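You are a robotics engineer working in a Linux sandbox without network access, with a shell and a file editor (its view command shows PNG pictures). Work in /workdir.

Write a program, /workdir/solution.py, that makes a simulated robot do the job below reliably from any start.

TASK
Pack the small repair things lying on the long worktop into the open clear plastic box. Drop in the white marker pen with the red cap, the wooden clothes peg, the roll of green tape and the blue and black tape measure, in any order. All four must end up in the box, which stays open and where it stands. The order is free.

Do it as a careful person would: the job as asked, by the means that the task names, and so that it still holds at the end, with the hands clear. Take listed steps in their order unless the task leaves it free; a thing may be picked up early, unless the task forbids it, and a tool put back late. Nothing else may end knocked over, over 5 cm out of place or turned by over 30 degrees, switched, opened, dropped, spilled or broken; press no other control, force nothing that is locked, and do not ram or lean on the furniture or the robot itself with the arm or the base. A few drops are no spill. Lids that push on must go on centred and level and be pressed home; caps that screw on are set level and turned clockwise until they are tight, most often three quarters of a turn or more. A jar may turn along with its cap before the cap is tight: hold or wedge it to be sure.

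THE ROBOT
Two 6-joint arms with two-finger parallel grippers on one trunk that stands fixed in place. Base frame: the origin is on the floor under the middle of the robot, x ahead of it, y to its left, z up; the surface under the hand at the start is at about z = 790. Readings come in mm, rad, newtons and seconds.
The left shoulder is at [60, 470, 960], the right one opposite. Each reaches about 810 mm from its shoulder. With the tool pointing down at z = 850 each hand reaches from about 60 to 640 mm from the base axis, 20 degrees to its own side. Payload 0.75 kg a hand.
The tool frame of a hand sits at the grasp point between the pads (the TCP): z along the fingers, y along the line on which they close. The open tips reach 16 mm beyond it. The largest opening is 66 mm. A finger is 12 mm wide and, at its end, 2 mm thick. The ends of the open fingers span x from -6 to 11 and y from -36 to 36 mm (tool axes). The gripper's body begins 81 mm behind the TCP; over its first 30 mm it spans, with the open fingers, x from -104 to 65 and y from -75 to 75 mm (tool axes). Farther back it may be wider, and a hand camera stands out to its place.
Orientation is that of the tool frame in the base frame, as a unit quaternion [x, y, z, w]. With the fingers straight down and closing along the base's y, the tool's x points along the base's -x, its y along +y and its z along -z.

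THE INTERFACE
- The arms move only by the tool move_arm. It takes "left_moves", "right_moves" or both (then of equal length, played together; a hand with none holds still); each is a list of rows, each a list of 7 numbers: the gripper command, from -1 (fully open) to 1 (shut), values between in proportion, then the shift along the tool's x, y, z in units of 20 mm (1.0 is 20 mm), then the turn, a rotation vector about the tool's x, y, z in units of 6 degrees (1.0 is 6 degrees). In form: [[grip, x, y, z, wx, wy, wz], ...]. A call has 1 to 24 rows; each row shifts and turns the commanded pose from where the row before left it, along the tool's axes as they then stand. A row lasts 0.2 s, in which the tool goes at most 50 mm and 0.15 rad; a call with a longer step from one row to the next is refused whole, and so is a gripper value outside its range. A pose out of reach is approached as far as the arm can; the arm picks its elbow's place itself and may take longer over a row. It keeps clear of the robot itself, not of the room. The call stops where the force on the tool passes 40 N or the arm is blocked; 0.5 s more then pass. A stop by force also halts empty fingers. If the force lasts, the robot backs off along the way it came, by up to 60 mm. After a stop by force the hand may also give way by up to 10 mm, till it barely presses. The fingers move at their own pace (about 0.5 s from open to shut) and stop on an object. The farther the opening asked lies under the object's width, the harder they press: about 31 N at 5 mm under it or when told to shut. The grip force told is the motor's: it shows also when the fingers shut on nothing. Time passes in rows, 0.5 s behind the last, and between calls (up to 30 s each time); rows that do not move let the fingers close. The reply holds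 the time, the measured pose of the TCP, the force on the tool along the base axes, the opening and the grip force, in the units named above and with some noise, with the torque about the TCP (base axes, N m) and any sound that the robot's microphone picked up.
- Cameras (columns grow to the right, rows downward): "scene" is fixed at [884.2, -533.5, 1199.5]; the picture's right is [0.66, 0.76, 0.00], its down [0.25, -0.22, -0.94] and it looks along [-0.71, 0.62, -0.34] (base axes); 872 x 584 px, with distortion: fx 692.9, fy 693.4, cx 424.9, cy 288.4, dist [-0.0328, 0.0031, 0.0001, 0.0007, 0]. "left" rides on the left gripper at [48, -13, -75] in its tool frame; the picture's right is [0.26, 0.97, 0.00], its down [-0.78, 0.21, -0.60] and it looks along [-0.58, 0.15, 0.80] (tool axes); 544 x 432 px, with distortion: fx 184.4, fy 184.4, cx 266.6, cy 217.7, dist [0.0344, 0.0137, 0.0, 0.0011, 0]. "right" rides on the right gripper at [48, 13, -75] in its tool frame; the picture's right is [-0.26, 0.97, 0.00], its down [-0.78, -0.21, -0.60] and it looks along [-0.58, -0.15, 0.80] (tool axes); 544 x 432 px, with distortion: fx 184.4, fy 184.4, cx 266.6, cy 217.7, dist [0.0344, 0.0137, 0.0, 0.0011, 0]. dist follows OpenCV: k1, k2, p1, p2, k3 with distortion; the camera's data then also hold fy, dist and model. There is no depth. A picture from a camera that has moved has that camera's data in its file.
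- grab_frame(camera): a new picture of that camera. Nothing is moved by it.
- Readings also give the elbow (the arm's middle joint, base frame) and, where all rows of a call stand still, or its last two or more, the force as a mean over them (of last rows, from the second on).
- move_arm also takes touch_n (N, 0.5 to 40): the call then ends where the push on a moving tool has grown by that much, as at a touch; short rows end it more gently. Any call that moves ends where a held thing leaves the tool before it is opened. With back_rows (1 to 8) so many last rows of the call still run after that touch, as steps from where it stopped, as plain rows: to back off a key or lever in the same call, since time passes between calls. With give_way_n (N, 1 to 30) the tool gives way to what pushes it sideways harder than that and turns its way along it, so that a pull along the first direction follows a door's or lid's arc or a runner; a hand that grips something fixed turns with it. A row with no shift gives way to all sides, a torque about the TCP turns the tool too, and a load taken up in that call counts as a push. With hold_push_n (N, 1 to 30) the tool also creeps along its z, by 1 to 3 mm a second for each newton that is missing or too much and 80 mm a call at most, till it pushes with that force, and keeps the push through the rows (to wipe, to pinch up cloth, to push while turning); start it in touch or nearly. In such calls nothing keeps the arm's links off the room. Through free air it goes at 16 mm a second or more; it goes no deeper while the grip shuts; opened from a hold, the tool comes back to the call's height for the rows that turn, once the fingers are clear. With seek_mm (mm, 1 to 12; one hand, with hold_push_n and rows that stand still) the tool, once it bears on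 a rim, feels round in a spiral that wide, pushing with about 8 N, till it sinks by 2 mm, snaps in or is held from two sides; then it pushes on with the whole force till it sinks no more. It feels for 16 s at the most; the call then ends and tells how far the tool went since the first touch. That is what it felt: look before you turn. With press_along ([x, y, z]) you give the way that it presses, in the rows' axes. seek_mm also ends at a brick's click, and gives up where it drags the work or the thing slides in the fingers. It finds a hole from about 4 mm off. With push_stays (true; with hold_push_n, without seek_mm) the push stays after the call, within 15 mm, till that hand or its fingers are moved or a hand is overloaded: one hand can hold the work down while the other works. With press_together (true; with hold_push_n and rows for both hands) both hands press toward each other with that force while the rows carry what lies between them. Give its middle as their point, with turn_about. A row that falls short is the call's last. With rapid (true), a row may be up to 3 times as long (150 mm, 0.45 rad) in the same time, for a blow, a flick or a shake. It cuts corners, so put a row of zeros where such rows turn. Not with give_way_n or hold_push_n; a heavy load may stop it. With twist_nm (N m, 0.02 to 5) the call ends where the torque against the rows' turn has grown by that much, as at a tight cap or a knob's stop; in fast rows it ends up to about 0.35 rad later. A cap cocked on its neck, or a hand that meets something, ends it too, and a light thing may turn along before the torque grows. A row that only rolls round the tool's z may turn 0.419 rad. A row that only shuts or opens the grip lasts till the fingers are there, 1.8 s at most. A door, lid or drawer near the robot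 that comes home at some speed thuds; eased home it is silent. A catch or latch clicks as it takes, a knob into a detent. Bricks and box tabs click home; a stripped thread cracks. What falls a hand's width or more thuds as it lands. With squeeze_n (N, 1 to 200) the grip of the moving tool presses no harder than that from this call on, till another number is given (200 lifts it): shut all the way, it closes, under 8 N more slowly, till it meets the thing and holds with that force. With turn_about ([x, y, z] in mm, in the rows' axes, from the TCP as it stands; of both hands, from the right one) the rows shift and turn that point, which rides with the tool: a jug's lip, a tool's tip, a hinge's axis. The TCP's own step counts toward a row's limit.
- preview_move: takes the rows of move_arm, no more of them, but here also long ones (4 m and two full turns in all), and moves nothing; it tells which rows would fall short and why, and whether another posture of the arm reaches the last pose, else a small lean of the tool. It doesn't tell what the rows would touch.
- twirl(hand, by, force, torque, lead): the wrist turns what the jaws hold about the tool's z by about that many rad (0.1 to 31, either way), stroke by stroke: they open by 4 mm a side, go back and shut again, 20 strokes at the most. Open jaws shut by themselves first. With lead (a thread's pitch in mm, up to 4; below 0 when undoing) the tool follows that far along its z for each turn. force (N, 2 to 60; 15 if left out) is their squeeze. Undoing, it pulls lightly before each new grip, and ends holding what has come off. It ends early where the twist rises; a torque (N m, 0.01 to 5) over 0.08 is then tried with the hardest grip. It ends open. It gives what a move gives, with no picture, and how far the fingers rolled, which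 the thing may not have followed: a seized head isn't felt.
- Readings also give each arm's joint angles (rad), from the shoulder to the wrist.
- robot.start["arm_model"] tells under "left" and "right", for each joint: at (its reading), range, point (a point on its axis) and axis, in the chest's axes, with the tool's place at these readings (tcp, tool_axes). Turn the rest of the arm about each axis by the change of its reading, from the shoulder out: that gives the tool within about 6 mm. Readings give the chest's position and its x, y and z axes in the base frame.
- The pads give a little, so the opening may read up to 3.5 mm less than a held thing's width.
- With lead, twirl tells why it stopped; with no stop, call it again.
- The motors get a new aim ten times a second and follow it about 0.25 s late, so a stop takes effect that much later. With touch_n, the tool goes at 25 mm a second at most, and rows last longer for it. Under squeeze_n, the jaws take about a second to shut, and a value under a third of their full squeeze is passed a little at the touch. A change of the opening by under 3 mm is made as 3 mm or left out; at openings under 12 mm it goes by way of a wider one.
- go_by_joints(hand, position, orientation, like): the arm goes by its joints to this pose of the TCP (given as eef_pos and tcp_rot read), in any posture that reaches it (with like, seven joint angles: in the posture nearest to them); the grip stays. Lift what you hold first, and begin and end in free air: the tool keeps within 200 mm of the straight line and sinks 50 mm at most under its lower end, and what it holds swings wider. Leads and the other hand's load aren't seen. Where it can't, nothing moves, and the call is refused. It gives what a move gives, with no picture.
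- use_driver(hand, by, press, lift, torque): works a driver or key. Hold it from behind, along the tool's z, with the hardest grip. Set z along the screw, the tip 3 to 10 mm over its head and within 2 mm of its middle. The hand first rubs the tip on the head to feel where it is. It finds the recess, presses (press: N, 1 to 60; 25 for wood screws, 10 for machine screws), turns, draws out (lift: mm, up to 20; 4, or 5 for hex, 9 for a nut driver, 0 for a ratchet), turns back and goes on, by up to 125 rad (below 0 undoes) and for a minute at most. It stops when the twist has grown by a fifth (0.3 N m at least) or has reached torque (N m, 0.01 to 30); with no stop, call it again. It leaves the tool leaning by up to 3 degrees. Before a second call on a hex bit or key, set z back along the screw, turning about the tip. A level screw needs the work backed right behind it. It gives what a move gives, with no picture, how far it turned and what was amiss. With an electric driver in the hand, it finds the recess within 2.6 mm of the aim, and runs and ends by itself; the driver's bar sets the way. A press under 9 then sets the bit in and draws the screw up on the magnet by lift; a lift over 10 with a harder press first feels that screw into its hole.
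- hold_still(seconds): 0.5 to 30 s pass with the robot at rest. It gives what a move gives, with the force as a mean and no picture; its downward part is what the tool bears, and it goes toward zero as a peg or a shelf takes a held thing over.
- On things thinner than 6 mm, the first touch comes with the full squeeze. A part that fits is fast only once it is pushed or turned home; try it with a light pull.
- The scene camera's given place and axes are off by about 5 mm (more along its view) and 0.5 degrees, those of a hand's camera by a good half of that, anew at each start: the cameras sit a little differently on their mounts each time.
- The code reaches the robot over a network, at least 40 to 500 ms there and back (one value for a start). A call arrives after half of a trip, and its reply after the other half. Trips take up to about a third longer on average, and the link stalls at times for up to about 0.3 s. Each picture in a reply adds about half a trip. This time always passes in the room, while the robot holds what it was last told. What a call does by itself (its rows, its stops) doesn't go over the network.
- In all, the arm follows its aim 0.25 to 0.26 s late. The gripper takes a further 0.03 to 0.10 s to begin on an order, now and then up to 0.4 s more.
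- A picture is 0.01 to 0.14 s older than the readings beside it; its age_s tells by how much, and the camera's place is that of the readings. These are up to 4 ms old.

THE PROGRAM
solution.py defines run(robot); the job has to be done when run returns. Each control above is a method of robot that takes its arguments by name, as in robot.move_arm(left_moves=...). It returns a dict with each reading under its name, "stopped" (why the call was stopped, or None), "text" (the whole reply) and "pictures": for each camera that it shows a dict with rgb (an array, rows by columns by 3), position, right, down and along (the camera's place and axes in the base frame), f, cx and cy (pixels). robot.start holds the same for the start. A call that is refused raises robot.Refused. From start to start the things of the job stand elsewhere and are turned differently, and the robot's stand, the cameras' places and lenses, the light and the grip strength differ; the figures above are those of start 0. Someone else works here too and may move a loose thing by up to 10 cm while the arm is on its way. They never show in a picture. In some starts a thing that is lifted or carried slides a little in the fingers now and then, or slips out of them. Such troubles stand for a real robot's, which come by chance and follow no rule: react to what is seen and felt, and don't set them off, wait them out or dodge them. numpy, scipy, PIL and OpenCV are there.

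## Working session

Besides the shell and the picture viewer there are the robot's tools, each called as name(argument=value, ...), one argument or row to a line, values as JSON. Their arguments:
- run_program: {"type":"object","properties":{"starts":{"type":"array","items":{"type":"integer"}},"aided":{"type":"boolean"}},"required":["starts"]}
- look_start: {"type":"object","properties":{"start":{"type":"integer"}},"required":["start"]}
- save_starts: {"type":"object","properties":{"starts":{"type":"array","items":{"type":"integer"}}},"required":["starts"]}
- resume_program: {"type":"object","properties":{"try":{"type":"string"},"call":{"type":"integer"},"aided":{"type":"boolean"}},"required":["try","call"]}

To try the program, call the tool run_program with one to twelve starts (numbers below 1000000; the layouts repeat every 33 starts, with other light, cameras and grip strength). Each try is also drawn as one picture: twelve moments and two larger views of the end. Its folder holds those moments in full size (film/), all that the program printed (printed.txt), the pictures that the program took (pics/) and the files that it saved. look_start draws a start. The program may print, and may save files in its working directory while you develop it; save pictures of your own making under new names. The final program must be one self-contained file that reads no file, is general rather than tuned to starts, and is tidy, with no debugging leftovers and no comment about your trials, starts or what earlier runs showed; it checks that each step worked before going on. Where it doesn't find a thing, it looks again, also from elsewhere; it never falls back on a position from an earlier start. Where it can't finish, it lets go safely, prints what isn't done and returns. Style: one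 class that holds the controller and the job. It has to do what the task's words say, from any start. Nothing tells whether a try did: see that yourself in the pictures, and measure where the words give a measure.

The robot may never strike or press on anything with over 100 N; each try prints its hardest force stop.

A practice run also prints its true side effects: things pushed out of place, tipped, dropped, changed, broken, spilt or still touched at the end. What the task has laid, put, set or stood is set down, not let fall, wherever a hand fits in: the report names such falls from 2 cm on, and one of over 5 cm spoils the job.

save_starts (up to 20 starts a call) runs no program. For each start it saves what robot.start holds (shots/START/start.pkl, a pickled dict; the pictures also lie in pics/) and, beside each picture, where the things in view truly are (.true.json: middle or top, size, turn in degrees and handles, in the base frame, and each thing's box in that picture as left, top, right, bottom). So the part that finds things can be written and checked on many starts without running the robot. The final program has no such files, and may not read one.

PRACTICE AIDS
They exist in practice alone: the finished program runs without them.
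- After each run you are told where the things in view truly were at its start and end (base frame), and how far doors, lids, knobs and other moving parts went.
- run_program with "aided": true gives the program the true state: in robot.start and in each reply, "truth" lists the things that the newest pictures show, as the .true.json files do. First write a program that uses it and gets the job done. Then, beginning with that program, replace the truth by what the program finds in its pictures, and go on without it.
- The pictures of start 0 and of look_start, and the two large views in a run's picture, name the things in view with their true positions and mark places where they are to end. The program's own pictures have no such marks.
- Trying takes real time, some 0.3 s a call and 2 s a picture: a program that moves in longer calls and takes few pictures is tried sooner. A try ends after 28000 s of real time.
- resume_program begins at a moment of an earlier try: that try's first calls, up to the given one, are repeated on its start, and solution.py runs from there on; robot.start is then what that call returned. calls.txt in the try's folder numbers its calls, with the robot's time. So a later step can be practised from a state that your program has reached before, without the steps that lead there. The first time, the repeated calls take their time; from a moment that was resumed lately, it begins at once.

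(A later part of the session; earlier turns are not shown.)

```bash
cd /workdir && ls && wc -l src/* && cat runs/010_start0/trace.txt | head -220
```

```text
__pycache__
ana1.py
dev.py
ev.py
f1.py
f2.py
f3.py
fb.py
fm.py
ft.py
lg.py
m2.py
m3.py
mk.sh
mont.py
pics
pl.py
runs
sh1.py
shots
sol.py
solution.py
src
start0
t1.py
t2.py
t3.py
t4.py
t5.py
t6.py
t7.py
tab.py
tab2.py
v
vis.py
wrap.py
  122 src/a_geom.py
  179 src/b_map.py
  284 src/c_see.py
  141 src/d_plan.py
  421 src/e_ctrl.py
 1147 total
TAKE_STOCK [24 25s]
  note box (496.0 14.4 790.0 y5 p0 r0) score 0.33  truth [499.0, 17.0, 820.0] y5.0 t0
  note marker pen (382.5 290.5 799.0 y156 p0 r0) score 0.74  truth [385.0, 296.0, 799.0] y156.0 t0
  note tape measure (362.7 -61.1 823.0 y-151 p0 r0) score 0.65  truth [362.0, -58.0, 823.0] y29.0 t1
  note roll of tape (410.0 -221.5 799.5 y-0 p0 r0) score 0.91  truth [409.0, -220.0, 799.0] y147.0 t0
  note clothes peg (471.8 122.8 795.0 y45 p0 r0) score 0.65  truth [473.0, 126.0, 795.0] y45.0 t0
CHOOSE marker pen (-5.7 -0.1 10.4 y0 p4 r-180) cost 20 left False
PICK [24 25s]
  look #11 l 443 [-4.8 -1.9 -1.8] z 903.8
  note marker pen (383.5 290.1 799.0 y156 p0 r0) score 0.74  truth [385.0, 296.0, 799.0] y156.0 t0
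  [29 47s] move l [389. 288. 833.] err [-0.6 -0.   0.5] F [ 3. -2.  5.] w 40.0
  look #12 l 547 [-0.1 -0.8 -0. ] z 833.9
  note marker pen (383.7 289.9 799.0 y156 p0 r0) score 0.68  truth [385.0, 296.0, 799.0] y156.0 t0
  [31 48s] move l [389. 288. 809.] err [-0.4 -0.2 -1.1] F [ 3. -2.  6.] w 40.0
  look #13 l 350 [-0.1 -0.4  0.2] z 808.6
  note marker pen (385.5 289.4 799.0 y157 p0 r0) score 0.62  truth [385.0, 296.0, 799.0] y156.0 t0
  [33 50s] move l [391. 287. 809.] err [ 0.5  0.5 -0.1] F [-13.   6.   2.] w 40.0
  look #14 l 343 [ 0.1  1.5 -0.3] z 906.1
  hold score 0.56 in tool [ 7.4 -0.  12.7] d [0.9 0.  2.7] [-0. -3. -0.] room (385.0 293.4 892.9 y158 p2 r-0) truth [385.0, 300.0, 893.0] y157.0 t3
PUT_IN [36 52s]
  look #15 l 379 [3.4 4.3 1.7] z 919.0
  hold score 0.54 in tool [ 7.4 -0.  12.6] d [-0.   0.  -0.1] [0. 0. 0.] room (499.5 3.3 906.0 y-174 p6 r15) truth [498.0, 7.0, 906.0] y-174.0 t16
  note box (489.6 14.1 790.0 y5 p0 r0) score 0.03  truth [499.0, 17.0, 820.0] y5.0 t0
  [39 59s] move l [496.   4. 885.] err [-0.9 -1.2 -7.9] F [ 12. -11.  -3.] w 15.7
  look #16 l 352 [ 0.4 -0.6 -0. ] z 877.4
  hold score 0.49 in tool [ 7.5 -0.  12.3] d [ 0.1  0.  -0.3] [-0.  0. -0.] room (490.0 -1.6 864.8 y-175 p5 r14) truth [489.0, 2.0, 864.0] y-175.0 t15
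  lower [ -0. -14.  22.] [  2.  -3. -15.] cost 16
  [41 61s] move l [497.   4. 842.] err [1.4 0.4 5. ] F [ 7. -8.  4.] w 15.7
  look #17 l 461 [-0.2 -0.5  0. ] z 847.1
  hold score 0.55 in tool [ 2.3 -0.  17. ] d [-5.1 -0.   4.7] [-0. 19.  0.] room (497.8 -1.1 830.7 y-179 p-14 r17) truth [491.0, 4.0, 836.0] y-178.0 t18
  [43 64s] move l [486.   4. 828.] err [ 0.1 -0.2 -4.1] F [ 17. -22.  -5.] w 15.7
  note marker pen (490.8 -0.4 807.6 y-173 p3 r0) score 0.55 IN (-0.0 -14.6 17.6 y-178 p3 r0) truth [483.0, 3.0, 811.0] y-172.0 t11
  [45 66s] move l [474.   9. 844.] err [ 1.5  2.  -0.4] F [ 15. -19.  -6.] w 23.5
INSPECT_BOX [46 68s]
  note box (480.2 11.5 790.0 y3 p0 r0) score 0.34  truth [482.0, 13.0, 820.0] y3.0 t0
  note marker pen (482.6 0.5 803.0 y-177 p-1 r0) score 0.72 IN (1.7 -11.1 13.0 y180 p-1 r0) truth [483.0, 4.0, 803.0] y-177.0 t0
CHOOSE tape measure (-5.7 0.0 19.6 y0 p-11 r180) cost 23 right False
PICK [52 75s]
  look #21 r 538 [-0.3  0.6  0.4] z 901.4
  note tape measure (362.3 -60.4 823.0 y-149 p0 r0) score 0.69  truth [362.0, -58.0, 823.0] y29.0 t1
  [57 92s] move r [367. -57. 867.] err [-0.5  1.7 -0.1] F [3. 5. 7.] w 58.0
  look #22 r 571 [-0.2  0.   0.2] z 866.6
  note tape measure (361.2 -61.4 823.0 y-150 p0 r0) score 0.68  truth [362.0, -58.0, 823.0] y29.0 t1
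  [59 94s] move r [366. -59. 843.] err [ 0.2 -1.2  1.1] F [4. 5. 5.] w 58.0
  look #23 r 728 [0.2 0.  0.2] z 843.9
  note tape measure (361.0 -61.2 823.0 y-149 p0 r0) score 0.61  truth [362.0, -58.0, 823.0] y29.0 t1
  [61 95s] move r [366. -58. 843.] err [ 0.4  1.4 -0.1] F [-16. -19.   1.] w 58.0
  look #24 r 359 [-0.1  0.2 -0. ] z 930.0
  hold score 0.68 in tool [ 3.6 -0.  17.9] d [ 1.8 -0.  -2.4] [-0. -8.  0.] room (359.4 -61.5 913.3 y-149 p6 r1) truth [360.0, -59.0, 912.0] y30.0 t2
PUT_IN [64 98s]
  hold score 0.67 in tool [ 3.6 -0.  17.6] d [ 0.1 -0.  -0.3] [ 0. -3.  0.] room (447.2 19.0 929.9 y6 p4 r10) truth [448.0, 23.0, 928.0] y-177.0 t12
  note box (478.7 10.1 790.0 y4 p0 r0) score 0.28  truth [482.0, 13.0, 820.0] y3.0 t0
  look #26 r 457 [-0.2  0.3  0.7] z 902.0
  hold score 0.65 in tool [ 3.6 -0.  17.5] d [-0.   0.  -0.1] [0. 0. 0.] room (448.4 17.0 886.9 y5 p2 r8) truth [449.0, 21.0, 885.0] y-178.0 t12
  lower [-29.  10.  45.] [181.  -1.  -9.] cost 23
  [71 112s] move r [440.  15. 868.] err [ 1.5  1.1 13. ] F [4. 5. 3.] w 31.6
  look #27 r 477 [-0.   0.3 -0.2] z 880.5
  hold score 0.63 in tool [ 3.5 -0.  17.5] d [-0.1 -0.  -0. ] [ 0. -1. -0.] room (450.6 19.8 865.7 y6 p1 r9) truth [452.0, 23.0, 864.0] y-178.0 t15
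  [73 114s] move r [440.  15. 850.] err [-0.1  0.2  3.2] F [4. 4. 4.] w 31.6
  note tape measure (449.0 18.6 838.1 y5 p0 r9) score 0.63 IN (-29.0 10.5 48.1 y1 p0 r9) truth [450.0, 22.0, 836.0] y-178.0 t14
  [75 116s] move r [430.  11. 875.] err [-1.  -1.3 -9.4] F [17. 24. -4.] w 39.7
INSPECT_BOX [76 117s]
  note box (474.4 10.9 790.0 y3 p0 r0) score 0.37  truth [477.0, 15.0, 820.0] y2.0 t0
  note tape measure (457.4 27.4 825.9 y5 p0 r1) score 0.64 IN (-16.1 17.5 35.9 y2 p0 r1) truth [457.0, 29.0, 827.0] y-174.0 t1
CHOOSE roll of tape (11.7 20.4 15.1 y154 p10 r180) cost 58 right False
PICK [83 128s]
  look #31 r 480 [ 0.9 -1.8 -1.1] z 899.4
  note roll of tape (410.1 -221.9 799.5 y-0 p0 r0) score 0.91  truth [409.0, -220.0, 799.0] y147.0 t0
  [87 140s] move r [ 422. -202.  839.] err [1.7 1.1 4.6] F [3. 3. 6.] w 39.7
  look #32 r 512 [0.3 0.  0.2] z 843.4
  note roll of tape (408.9 -220.8 799.5 y-0 p0 r0) score 0.87  truth [409.0, -220.0, 799.0] y147.0 t0
  [89 142s] move r [ 421. -201.  815.] err [-1.2  0.2  0.2] F [4. 2. 6.] w 39.7
  look #33 r 325 [ 0.4 -0.2  0.4] z 815.2
  note roll of tape (409.6 -220.5 799.5 y-0 p0 r0) score 0.87  truth [409.0, -220.0, 799.0] y147.0 t0
  [91 143s] move r [ 421. -200.  815.] err [-0.7 -0.9 -0.1] F [-13.  -9.   3.] w 39.7
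  look #34 r 366 [-0.2  0.2  0. ] z 909.1
  hold score 1.02 in tool [  5.1 -24.1  18.2] d [ 0.9 -0.6  3.7] [ 2. -7. -0.] room (407.4 -222.1 890.4 y0 p-5 r-5) truth [408.0, -220.0, 891.0] y146.0 t5
PUT_IN [94 146s]
  hold score 1.01 in tool [  5.  -24.2  18.3] d [-0.2 -0.   0.1] [-0. -1. -0.] room (517.3 4.0 918.4 y32 p-21 r24) truth [519.0, 7.0, 919.0] y-176.0 t32
  note box (479.1 11.8 790.0 y2 p0 r0) score 0.29  truth [477.0, 15.0, 820.0] y2.0 t0
  look #36 r 364 [-0.   0.4  1.4] z 901.3
  hold score 0.99 in tool [  4.5 -24.6  18.9] d [-0.5 -0.4  0.6] [-1. -2. -0.] room (518.0 10.7 872.4 y34 p-25 r21) truth [519.0, 14.0, 873.0] y-175.0 t31
  lower [41. -5. 55.] [  8. -15.  29.] cost 59
  [100 154s] move r [515.  19. 892.] err [-0.5  1.4  4.9] F [4. 4. 5.] w 13.3
  look #37 r 368 [ 0.2 -0.5  0. ] z 896.5
  hold score 0.99 in tool [  4.6 -24.6  18.7] d [ 0.  -0.  -0.2] [ 0.  0. -0.] room (520.3 9.1 867.9 y36 p-25 r20) truth [522.0, 12.0, 869.0] y-174.0 t30
  [102 156s] move r [515.  19. 874.] err [-0.6  0.9  6. ] F [10.  9. 11.] w 13.3
  note roll of tape (519.9 9.4 850.8 y35 p-26 r20) score 0.99  truth [521.0, 13.0, 852.0] y-174.0 t31
  [104 158s] move r [512.   7. 900.] err [  0.4  -1.9 -15.1] F [27. 24. -2.] w 21.2
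INSPECT_BOX [105 159s]
  note box (476.7 12.6 790.0 y2 p0 r0) score 0.36  truth [479.0, 16.0, 820.0] y2.0 t0
  note tape measure (457.6 27.9 827.3 y4 p-2 r2) score 0.62 IN (-18.6 16.0 37.3 y2 p-2 r2) truth [459.0, 30.0, 827.0] y-174.0 t1
  note roll of tape (516.1 9.8 837.2 y43 p-0 r43) score 0.77 IN (39.3 -4.1 47.2 y41 p-0 r43) truth [518.0, 12.0, 837.0] y-155.0 t43
CHOOSE clothes peg (-0.3 0.2 15.0 y-180 p9 r-179) cost 53 left False
PICK [111 165s]
  look #41 l 428 [-2.  -0.5 -0.3] z 895.8
  note clothes peg (472.3 122.7 795.0 y46 p0 r0) score 0.66  truth [473.0, 126.0, 795.0] y45.0 t0
  [116 184s] move l [472. 123. 834.] err [-0.  -0.5 -1.1] F [ 2. -5.  6.] w 33.6
  look #42 l 425 [-0.3 -0.6  0.3] z 833.2
  note clothes peg (471.4 122.4 795.0 y45 p0 r0) score 0.64  truth [473.0, 126.0, 795.0] y45.0 t0
  [118 185s] move l [471. 122. 810.] err [-1.3  0.2  0. ] F [ 4. -5.  5.] w 33.6
  look #43 l 276 [ 0.3  0.  -0. ] z 810.0
  note clothes peg (471.9 123.3 795.0 y45 p0 r0) score 0.62  truth [473.0, 126.0, 795.0] y45.0 t0
  [120 186s] move l [471. 123. 810.] err [0.6 0.8 0.1] F [-13.  12.   1.] w 33.6
  look #44 l 452 [0.  0.6 0.1] z 902.6
  hold score 0.53 in tool [ 2.8 -0.  16.4] d [ 0.9 -0.   1.5] [ 0.  2. -0.] room (470.6 124.5 886.0 y45 p2 r1) truth [472.0, 128.0, 888.0] y45.0 t0
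PUT_IN [123 189s]
  look #45 l 498 [1.9 0.4 0.7] z 920.6
  hold score 0.56 in tool [ 2.  -0.  15.6] d [-0.9 -0.  -0.8] [-0.  1. -0.] room (448.3 -12.0 904.9 y-3 p1 r-3) truth [448.0, -9.0, 906.0] y-3.0 t4
  note box (476.7 12.9 790.0 y2 p0 r0) score 0.55  truth [479.0, 16.0, 820.0] y2.0 t0
  [127 195s] move l [441.  -9. 880.] err [ 0.6  0.7 -5.3] F [ 19. -26.   0.] w 11.0
  look #46 l 482 [ 0.2 -0.6  0.3] z 875.3
  hold score 0.64 in tool [ 4.3 -0.  13.6] d [ 2.3 -0.  -2.1] [-0. -0. -0.] room (440.8 -8.6 861.2 y-5 p-1 r1) truth [443.0, -6.0, 860.0] y-5.0 t3
  lower [-34. -21.  53.] [-5. -1.  0.] cost 50
  [129 196s] move l [444.  -9. 875.] err [-0.9 -0.4 -2.6] F [ 13. -16.   7.] w 11.0
  look #47 l 460 [-0.2 -0.  -0. ] z 872.3
  hold score 0.65 in tool [ 3.7 -0.  14. ] d [-0.6 -0.   0.4] [-0.  4.  0.] room (442.7 -9.5 857.9 y-4 p3 r1) truth [444.0, -7.0, 857.0] y-4.0 t2
  [131 198s] move l [443.  -9. 857.] err [ 0.7 -0.1  9.7] F [ 15. -24.   5.] w 11.0
  note clothes peg (444.0 -9.5 852.5 y-3 p-2 r0) score 0.65  truth [445.0, -7.0, 852.0] y-4.0 t6
  [133 200s] move l [436.  -8. 890.] err [ -1.6   2.5 -13.7] F [ 14. -20.  -3.] w 19.1
INSPECT_BOX [134 201s]
  note box (476.5 13.8 790.0 y2 p0 r0) score 0.41  truth [479.0, 16.0, 820.0] y2.0 t0
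  note tape measure (457.8 26.3 829.3 y5 p-1 r-4) score 0.67 IN (-18.2 13.3 39.3 y2 p-1 r-4) truth [459.0, 30.0, 827.0] y-174.0 t1
  note roll of tape (518.6 9.9 834.9 y53 p-7 r41) score 0.68 IN (41.9 -5.6 44.9 y50 p-7 r41) truth [520.0, 12.0, 836.0] y-156.0 t42
  note clothes peg (443.7 -7.9 814.2 y166 p-16 r0) score 0.63 IN (-33.6 -20.3 24.2 y164 p-16 r0) truth [444.0, -5.0, 816.0] y-12.0 t58
TOUR [140 208s]
TAKE_STOCK [161 235s]
PRINT All four things are in the box.
cpu 67.212159693 calls 162
```

```bash
cd /workdir && cat src/a_geom.py src/b_map.py
```

```text
"""Pack the marker pen, the tape measure, the peg and the roll of tape into the clear box.

The pictures of both hands are tied together by the speckles of the worktop.  That map gives the
true pose of a hand in every later picture, whatever the soft joints read.  Things are found by
fitting coloured models to several pictures, and grips and places are searched for against
models of the gripper, the box and what already lies in it.

Lengths are in mm and angles in rad; poses are 4 x 4 matrices, single or stacked.
"""
from types import SimpleNamespace as Record

import cv2
import numpy as np
from scipy.spatial.transform import Rotation

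TABLE = 790.0
SIDE = {"left": 1, "right": -1}
OTHER = {"left": "right", "right": "left"}

# ---------------------------------------------------------------------------------------- geometry


def pose(position=(0, 0, 0), rotation=np.eye(3)):
    position, rotation = np.asarray(position, float), np.asarray(rotation)
    out = np.zeros(np.broadcast_shapes(position.shape[:-1], rotation.shape[:-2]) + (4, 4))
    out[..., :3, :3], out[..., :3, 3], out[..., 3, 3] = rotation, position, 1
    return out


def turn(axis, angle):
    """Rotations about the x (0), y (1) or z (2) axis."""
    i, j = (axis + 1) % 3, (axis + 2) % 3
    out = np.zeros(np.shape(angle) + (3, 3))
    out[..., axis, axis] = 1
    out[..., i, i] = out[..., j, j] = np.cos(angle)
    out[..., j, i] = np.sin(angle)
    out[..., i, j] = -out[..., j, i]
    return out


def attitude(yaw, pitch=0.0, roll=0.0):
    return turn(2, yaw) @ turn(1, pitch) @ turn(0, roll)


def rotation_vector(rotation):
    return Rotation.from_matrix(rotation).as_rotvec()


def inverse(frame):
    back = np.swapaxes(frame[..., :3, :3], -1, -2)
    return pose(-(back @ frame[..., :3, 3:])[..., 0], back)


def apply(frame, points):
    """Points (..., n, 3) of a frame, in the axes that the frame is given in."""
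    frame = frame.astype(points.dtype)
    return points @ np.swapaxes(frame[..., :3, :3], -1, -2) + frame[..., None, :3, 3]


def raised(frame, height):
    return pose(np.multiply.outer(height, (0, 0, 1))) @ frame


def nudged(frame, step):
    """The frame shifted by step[:3] and turned in place by the rotation vector step[3:]."""
    return pose(frame[:3, 3] + step[..., :3], Rotation.from_rotvec(step[..., 3:]).as_matrix() @ frame[:3, :3])


def grid(*axes):
    return np.stack(np.meshgrid(*axes, indexing="ij"), -1).reshape(-1, len(axes)).astype(np.float32)


def pointing_down(position, yaw=0.0, lean=0.0):
    """A tool pose with the camera on the robot's side and the fingers leaning away toward yaw."""
    return pose(position, attitude(yaw, np.pi - lean))


# -------------------------------------------------------------------------------------------- arms

UPPER_ARM, FOREARM, HAND = 305.9, 300.0, 199.7
PLAY = np.array([0.003, 0.014, 0.010, 0.002, 0.006, 0.007])  # how far friction holds each joint back


def forward(shoulder, angles):
    """The tool pose for the angles waist, shoulder, elbow, forearm roll, wrist pitch, wrist roll."""
    waist, upper, bend, twist, pitch, roll = angles
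    rotation = attitude(waist, upper + bend) @ attitude(twist, pitch) @ turn(2, roll)
    links = UPPER_ARM * turn(1, upper)[:, 2] + FOREARM * turn(1, upper + bend)[:, 2]
    return pose(shoulder + turn(2, waist) @ links + HAND * rotation[:, 2], rotation)


def wrist_angles(angles, rotation):
    """The last three angles that give the tool this rotation behind the first three."""
    m = np.swapaxes(attitude(angles[0], angles[1] + angles[2]), -1, -2) @ rotation
    return [np.arctan2(m[..., 1, 2], m[..., 0, 2]), np.arccos(np.clip(m[..., 2, 2], -1, 1)),
            np.arctan2(m[..., 2, 1], -m[..., 2, 0])]


def wrist_offset(shoulder, tool):
    return tool[..., :3, 3] - HAND * tool[..., :3, 2] - shoulder


def backward(shoulder, tool):
    """The angles that give this tool pose, with the elbow up and never quite straight."""
    wrist = wrist_offset(shoulder, tool)
    span = np.linalg.norm(wrist, axis=-1)
    bend = np.arccos(np.clip((span ** 2 - UPPER_ARM ** 2 - FOREARM ** 2) / (2 * UPPER_ARM * FOREARM), -1, 0.969))
    upper = np.arccos(wrist[..., 2] / span) - np.arctan2(FOREARM * np.sin(bend), UPPER_ARM + FOREARM * np.cos(bend))
    angles = [np.arctan2(wrist[..., 1], wrist[..., 0]), upper, bend]
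    return np.stack(angles + wrist_angles(angles, tool[..., :3, :3]), -1)


def rows_between(start, end, grip):
    """The rows of move_arm that lead from one commanded pose to the next."""
    step = inverse(start) @ end
    shift, spin = step[:3, 3], rotation_vector(step[:3, :3])
    count = int(max(np.linalg.norm(shift) / 48, np.linalg.norm(spin) / 0.145)) + 1
    return [[float(value) for value in
             (grip, *Rotation.from_rotvec(-spin * k / count).apply(shift) / count / 20, *np.degrees(spin) / count / 6)]
            for k in range(count)]


# ------------------------------------------------------------------------------- pictures, the map

MAP_CORNER = np.array([170, -520])
MAP = np.dstack([*np.mgrid[170:780, -520:560], np.full((610, 1080), TABLE)]).astype(np.float32)
# What a hand's camera sees of a finger's outline: back edge, tip, front edge; y counts from the pad.
FINGER_OUTLINE = np.array([[16.3, 17.9, -20], [9.8, -0.25, 16], [0, -0.75, 14.75], [-12.8, 2.85, -20]])


def make_view(picture, slack):
    """A picture with its camera; slack is how far off its pose may be (mm, rad)."""
    u, _, vt = np.linalg.svd(np.array([picture["right"], picture["down"], picture["along"]], float).T)
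    frame = pose(picture["position"], u @ vt)
    rgb = np.ascontiguousarray(picture["rgb"])
    return Record(rgb=rgb, gray=cv2.cvtColor(rgb, cv2.COLOR_RGB2GRAY).astype(np.float32),
                  focal=(float(picture["f"]), float(picture.get("fy", picture["f"]))),
                  centre=(float(picture["cx"]), float(picture["cy"])),
                  dist=[float(k) for k in picture.get("dist", np.zeros(5))],
                  pose=frame, guess=frame, slack=np.repeat(slack, 3), free=np.ones(rgb.shape[:2], np.uint8))


def project(view, points):
    """Pixels of points that are given in the camera's axes."""
    depth = np.maximum(points[..., 2], 1e-3)
    x, y = np.clip(points[..., 0] / depth, -2.5, 2.5), np.clip(points[..., 1] / depth, -2.5, 2.5)
    k1, k2, p1, p2, k3 = view.dist
    r = x * x + y * y
    gain = 1 + r * (k1 + r * (k2 + r * k3)) + 2 * p1 * y + 2 * p2 * x
    return np.stack([view.focal[0] * (x * gain + p2 * r) + view.centre[0],
                     view.focal[1] * (y * gain + p1 * r) + view.centre[1]], -1).astype(np.float32)


def sample(view, image, points):
    """The image's values where these points (rows, columns, 3) of the room show; 0 outside it."""
    return cv2.remap(image, project(view, apply(inverse(view.pose), points)), None, cv2.INTER_LINEAR)


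def finger_outlines(width):
    return np.array([(FINGER_OUTLINE + (0, width / 2, 0)) * (1, side, 1) for side in (1, -1)])


def mask_fingers(view, mount, width):
    hidden = np.zeros_like(view.free)
    for back, tip, tip_end, front in project(view, apply(inverse(mount), finger_outlines(width))):
        corners = [tip + 8 * (back - tip), tip, tip_end, tip_end + 8 * (front - tip_end)]
        cv2.fillConvexPoly(hidden, np.round(corners).astype(np.int32), 1)
    view.free = 1 - cv2.dilate(hidden, np.ones((5, 5)))


def calibrate(views, mount, width):
    """Shift a camera's mount till the model of the fingers lies on their edges in its pictures."""
    gray = cv2.GaussianBlur(np.median([view.gray for view in views], 0).astype(np.float32), (0, 0), 0.8)
    outlines = finger_outlines(width)
    outlines[1] = outlines[1, ::-1]
    edges = np.array([[a + share * (b - a), a + (share + 0.01) * (b - a)] for outline in outlines
                      for a, b in zip(outline, outline[1:]) for share in np.linspace(0.2, 0.8, 8)])

    def pixels(shift):
        return project(views[0], apply(inverse(pose(shift) @ mount), edges))

    def shade(at):
        return cv2.remap(gray, at.astype(np.float32), None, cv2.INTER_LINEAR)

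    along = np.diff(pixels(np.zeros(3)), axis=1)[:, 0]
    outward = along[:, ::-1] * (-1, 1) / np.linalg.norm(along, axis=1, keepdims=True)
    shifts = grid(*[np.arange(-12, 12.1, 1.0)] * 3)
    for finer in (0.2, 0):
        at = np.array([pixels(shift)[:, 0] for shift in shifts])
        best = shifts[np.argmax((shade(at + 1.2 * outward) - shade(at - 1.2 * outward)).sum(1))]
        shifts = best + finer * grid(*[np.arange(-6, 7)] * 3)
    return pose(best) @ mount


def masked_blur(image, mask, sigma):
    return cv2.GaussianBlur(image * mask, (0, 0), sigma) / (cv2.GaussianBlur(mask, (0, 0), sigma) + 1e-4)


def flatten(view):
    """Lay the picture on the worktop: its speckles on the map's grid, and how sharp each place is."""
    rays = MAP - view.pose[:3, 3].astype(np.float32)
    distance = np.linalg.norm(rays, axis=-1)
    ahead = np.abs(rays @ view.pose[:3, 2].astype(np.float32)) / distance
    blur = distance ** 2 * ahead ** 1.5 / float((view.pose[2, 3] - TABLE) * view.focal[0])
    gray = sample(view, view.gray, MAP)
    mask = (sample(view, view.free * np.float32(1), MAP) > 0.99) & (blur < view.focal[0] / 80 + 1.5)
    mask &= cv2.erode(gray, np.ones((5, 5))) > 0.45 * np.percentile(gray[mask], 70) if mask.any() else False
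    mask, shade = mask.astype(np.float32), np.log(gray + 10)
    fine = masked_blur(shade, mask, 1) - masked_blur(shade, mask, 5)
    view.texture = np.clip(fine / np.sqrt(masked_blur(fine * fine, mask, 8) + 1e-5), -2.5, 2.5) * mask
    view.weight = mask / (blur ** 2 + 0.5)


def link(a, b, reach, step=20, half=16):
    """Match patches of speckles between two flattened views, up to reach apart; None if few agree."""
    cover_a, cover_b = (cv2.blur(np.sign(view.weight), (2 * half, 2 * half)) for view in (a, b))
    usable, wide, pairs = (cover_a > 0.85) & (cover_b > 0.5), half + reach, []
    for i, j in grid(*(np.arange(wide, size - wide, step) for size in usable.shape)).astype(int):
        if not usable[i, j]:
            continue
        fit = cv2.matchTemplate(b.texture[i - wide:i + wide, j - wide:j + wide],
                                a.texture[i - half:i + half, j - half:j + half], cv2.TM_CCOEFF_NORMED)
        fit[fit > 0.9999] = 0
        _, peak, _, (column, row) = cv2.minMaxLoc(fit)
        if peak > 0.4 and 0 < min(row, column) and max(row, column) < 2 * reach:
            before, after = fit[[row - 1, row], [column, column - 1]], fit[[row + 1, row], [column, column + 1]]
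            found = (row, column) + 0.5 * (before - after) / (before + after - 2 * peak - 1e-9) - reach + (i, j)
            pairs.append([i, j, *found, 0.1 * np.sqrt(1 / max(a.weight[i, j], 0.02) + 1 / max(b.weight[i, j], 0.02))])
    if len(pairs) < 12:
        return None
    pairs = np.array(pairs)
    pairs[:, :4] += np.tile(MAP_CORNER - 0.5, 2)
    agree = cv2.findHomography(pairs[:, :2], pairs[:, 2:4], cv2.RANSAC, 2.0)[1]
    if agree is None or agree.sum() < 12:
        return None
    pairs = pairs[agree[:, 0] > 0]
    rays = apply(inverse(a.pose), np.column_stack([pairs[:, :2], np.full(len(pairs), TABLE)]))
    return Record(a=a, b=b, rays=rays, b_pose=b.pose, places=pairs[:, 2:4], sigma=pairs[:, 4:])


def on_table(camera, rays):
    rays = rays @ camera[:3, :3].T
    return camera[:3, 3] + rays * (TABLE - camera[2, 3]) / rays[:, 2:]


def adjust(views, links):
    """Move the cameras, each within its slack, till the linked speckles coincide."""
    def misfit(tie, step):
        seen = apply(inverse(nudged(tie.b.pose, step[6:])), on_table(nudged(tie.a.pose, step[:6]), tie.rays))
        return (on_table(tie.b_pose, seen)[:, :2] - tie.places) / tie.sigma

    columns = {id(view): np.arange(6) + 6 * k for k, view in enumerate(views)}
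    stiffness = np.concatenate([view.slack for view in views]) ** -2.0
    for tolerance in (100, 100, 16, 4, 4, 4):
        normal = np.diag(stiffness)
        slope = stiffness * np.concatenate([np.r_[(view.pose - view.guess)[:3, 3],
                                                  rotation_vector(view.pose[:3, :3] @ view.guess[:3, :3].T)]
                                            for view in views])
        for tie in links:
            error = misfit(tie, np.zeros(12))
            change = np.stack([(misfit(tie, step) - error) / 1e-5 for step in 1e-5 * np.eye(12)], -1)
            trust = 1 / (1 + (error ** 2).sum(1) / tolerance)
            both = np.r_[columns[id(tie.a)], columns[id(tie.b)]]
            normal[np.ix_(both, both)] += np.einsum("nki,nkj,n->ij", change, change, trust)
            slope[both] += np.einsum("nki,nk,n->i", change, error, trust)
        for view, step in zip(views, -np.linalg.solve(normal, slope).reshape(-1, 6)):
            view.pose = nudged(view.pose, step)


def build_map(views):
    """Settle the poses of the views, the first of which overlooks all others, and merge them."""
    for view in views:
        flatten(view)
    links = [tie for view in views[1:] if (tie := link(view, views[0], 60))]
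    for last in (False, True):
        adjust(views, links)
        for view in views:
            flatten(view)
        if not last:
            links = [tie for k, a in enumerate(views) for b in views[:k] if (tie := link(a, b, 6))]
    tied = [view for view in views if any(view is tie.a or view is tie.b for tie in links)]
    weight = sum(view.weight for view in tied or views)
    texture = sum(view.texture * view.weight for view in tied or views) / (weight + 1e-6)
    above = pose((400, 0, 2000))
    return Record(texture=texture, weight=weight, pose=above, guess=above, slack=np.full(6, 1e-6))


def locate(view, table_map):
    """Correct the view's pose by the map; False if its speckles aren't recognised."""
    step = int(np.clip((view.pose[2, 3] - TABLE) / 14, 8, 20))
    for reach in (32, 4):
        flatten(view)
        tie = link(view, table_map, reach, step)
        if tie is None:
            view.pose = view.guess
            return False
        adjust([view, table_map], [tie])
    view.ties = len(tie.rays)
    return True
```

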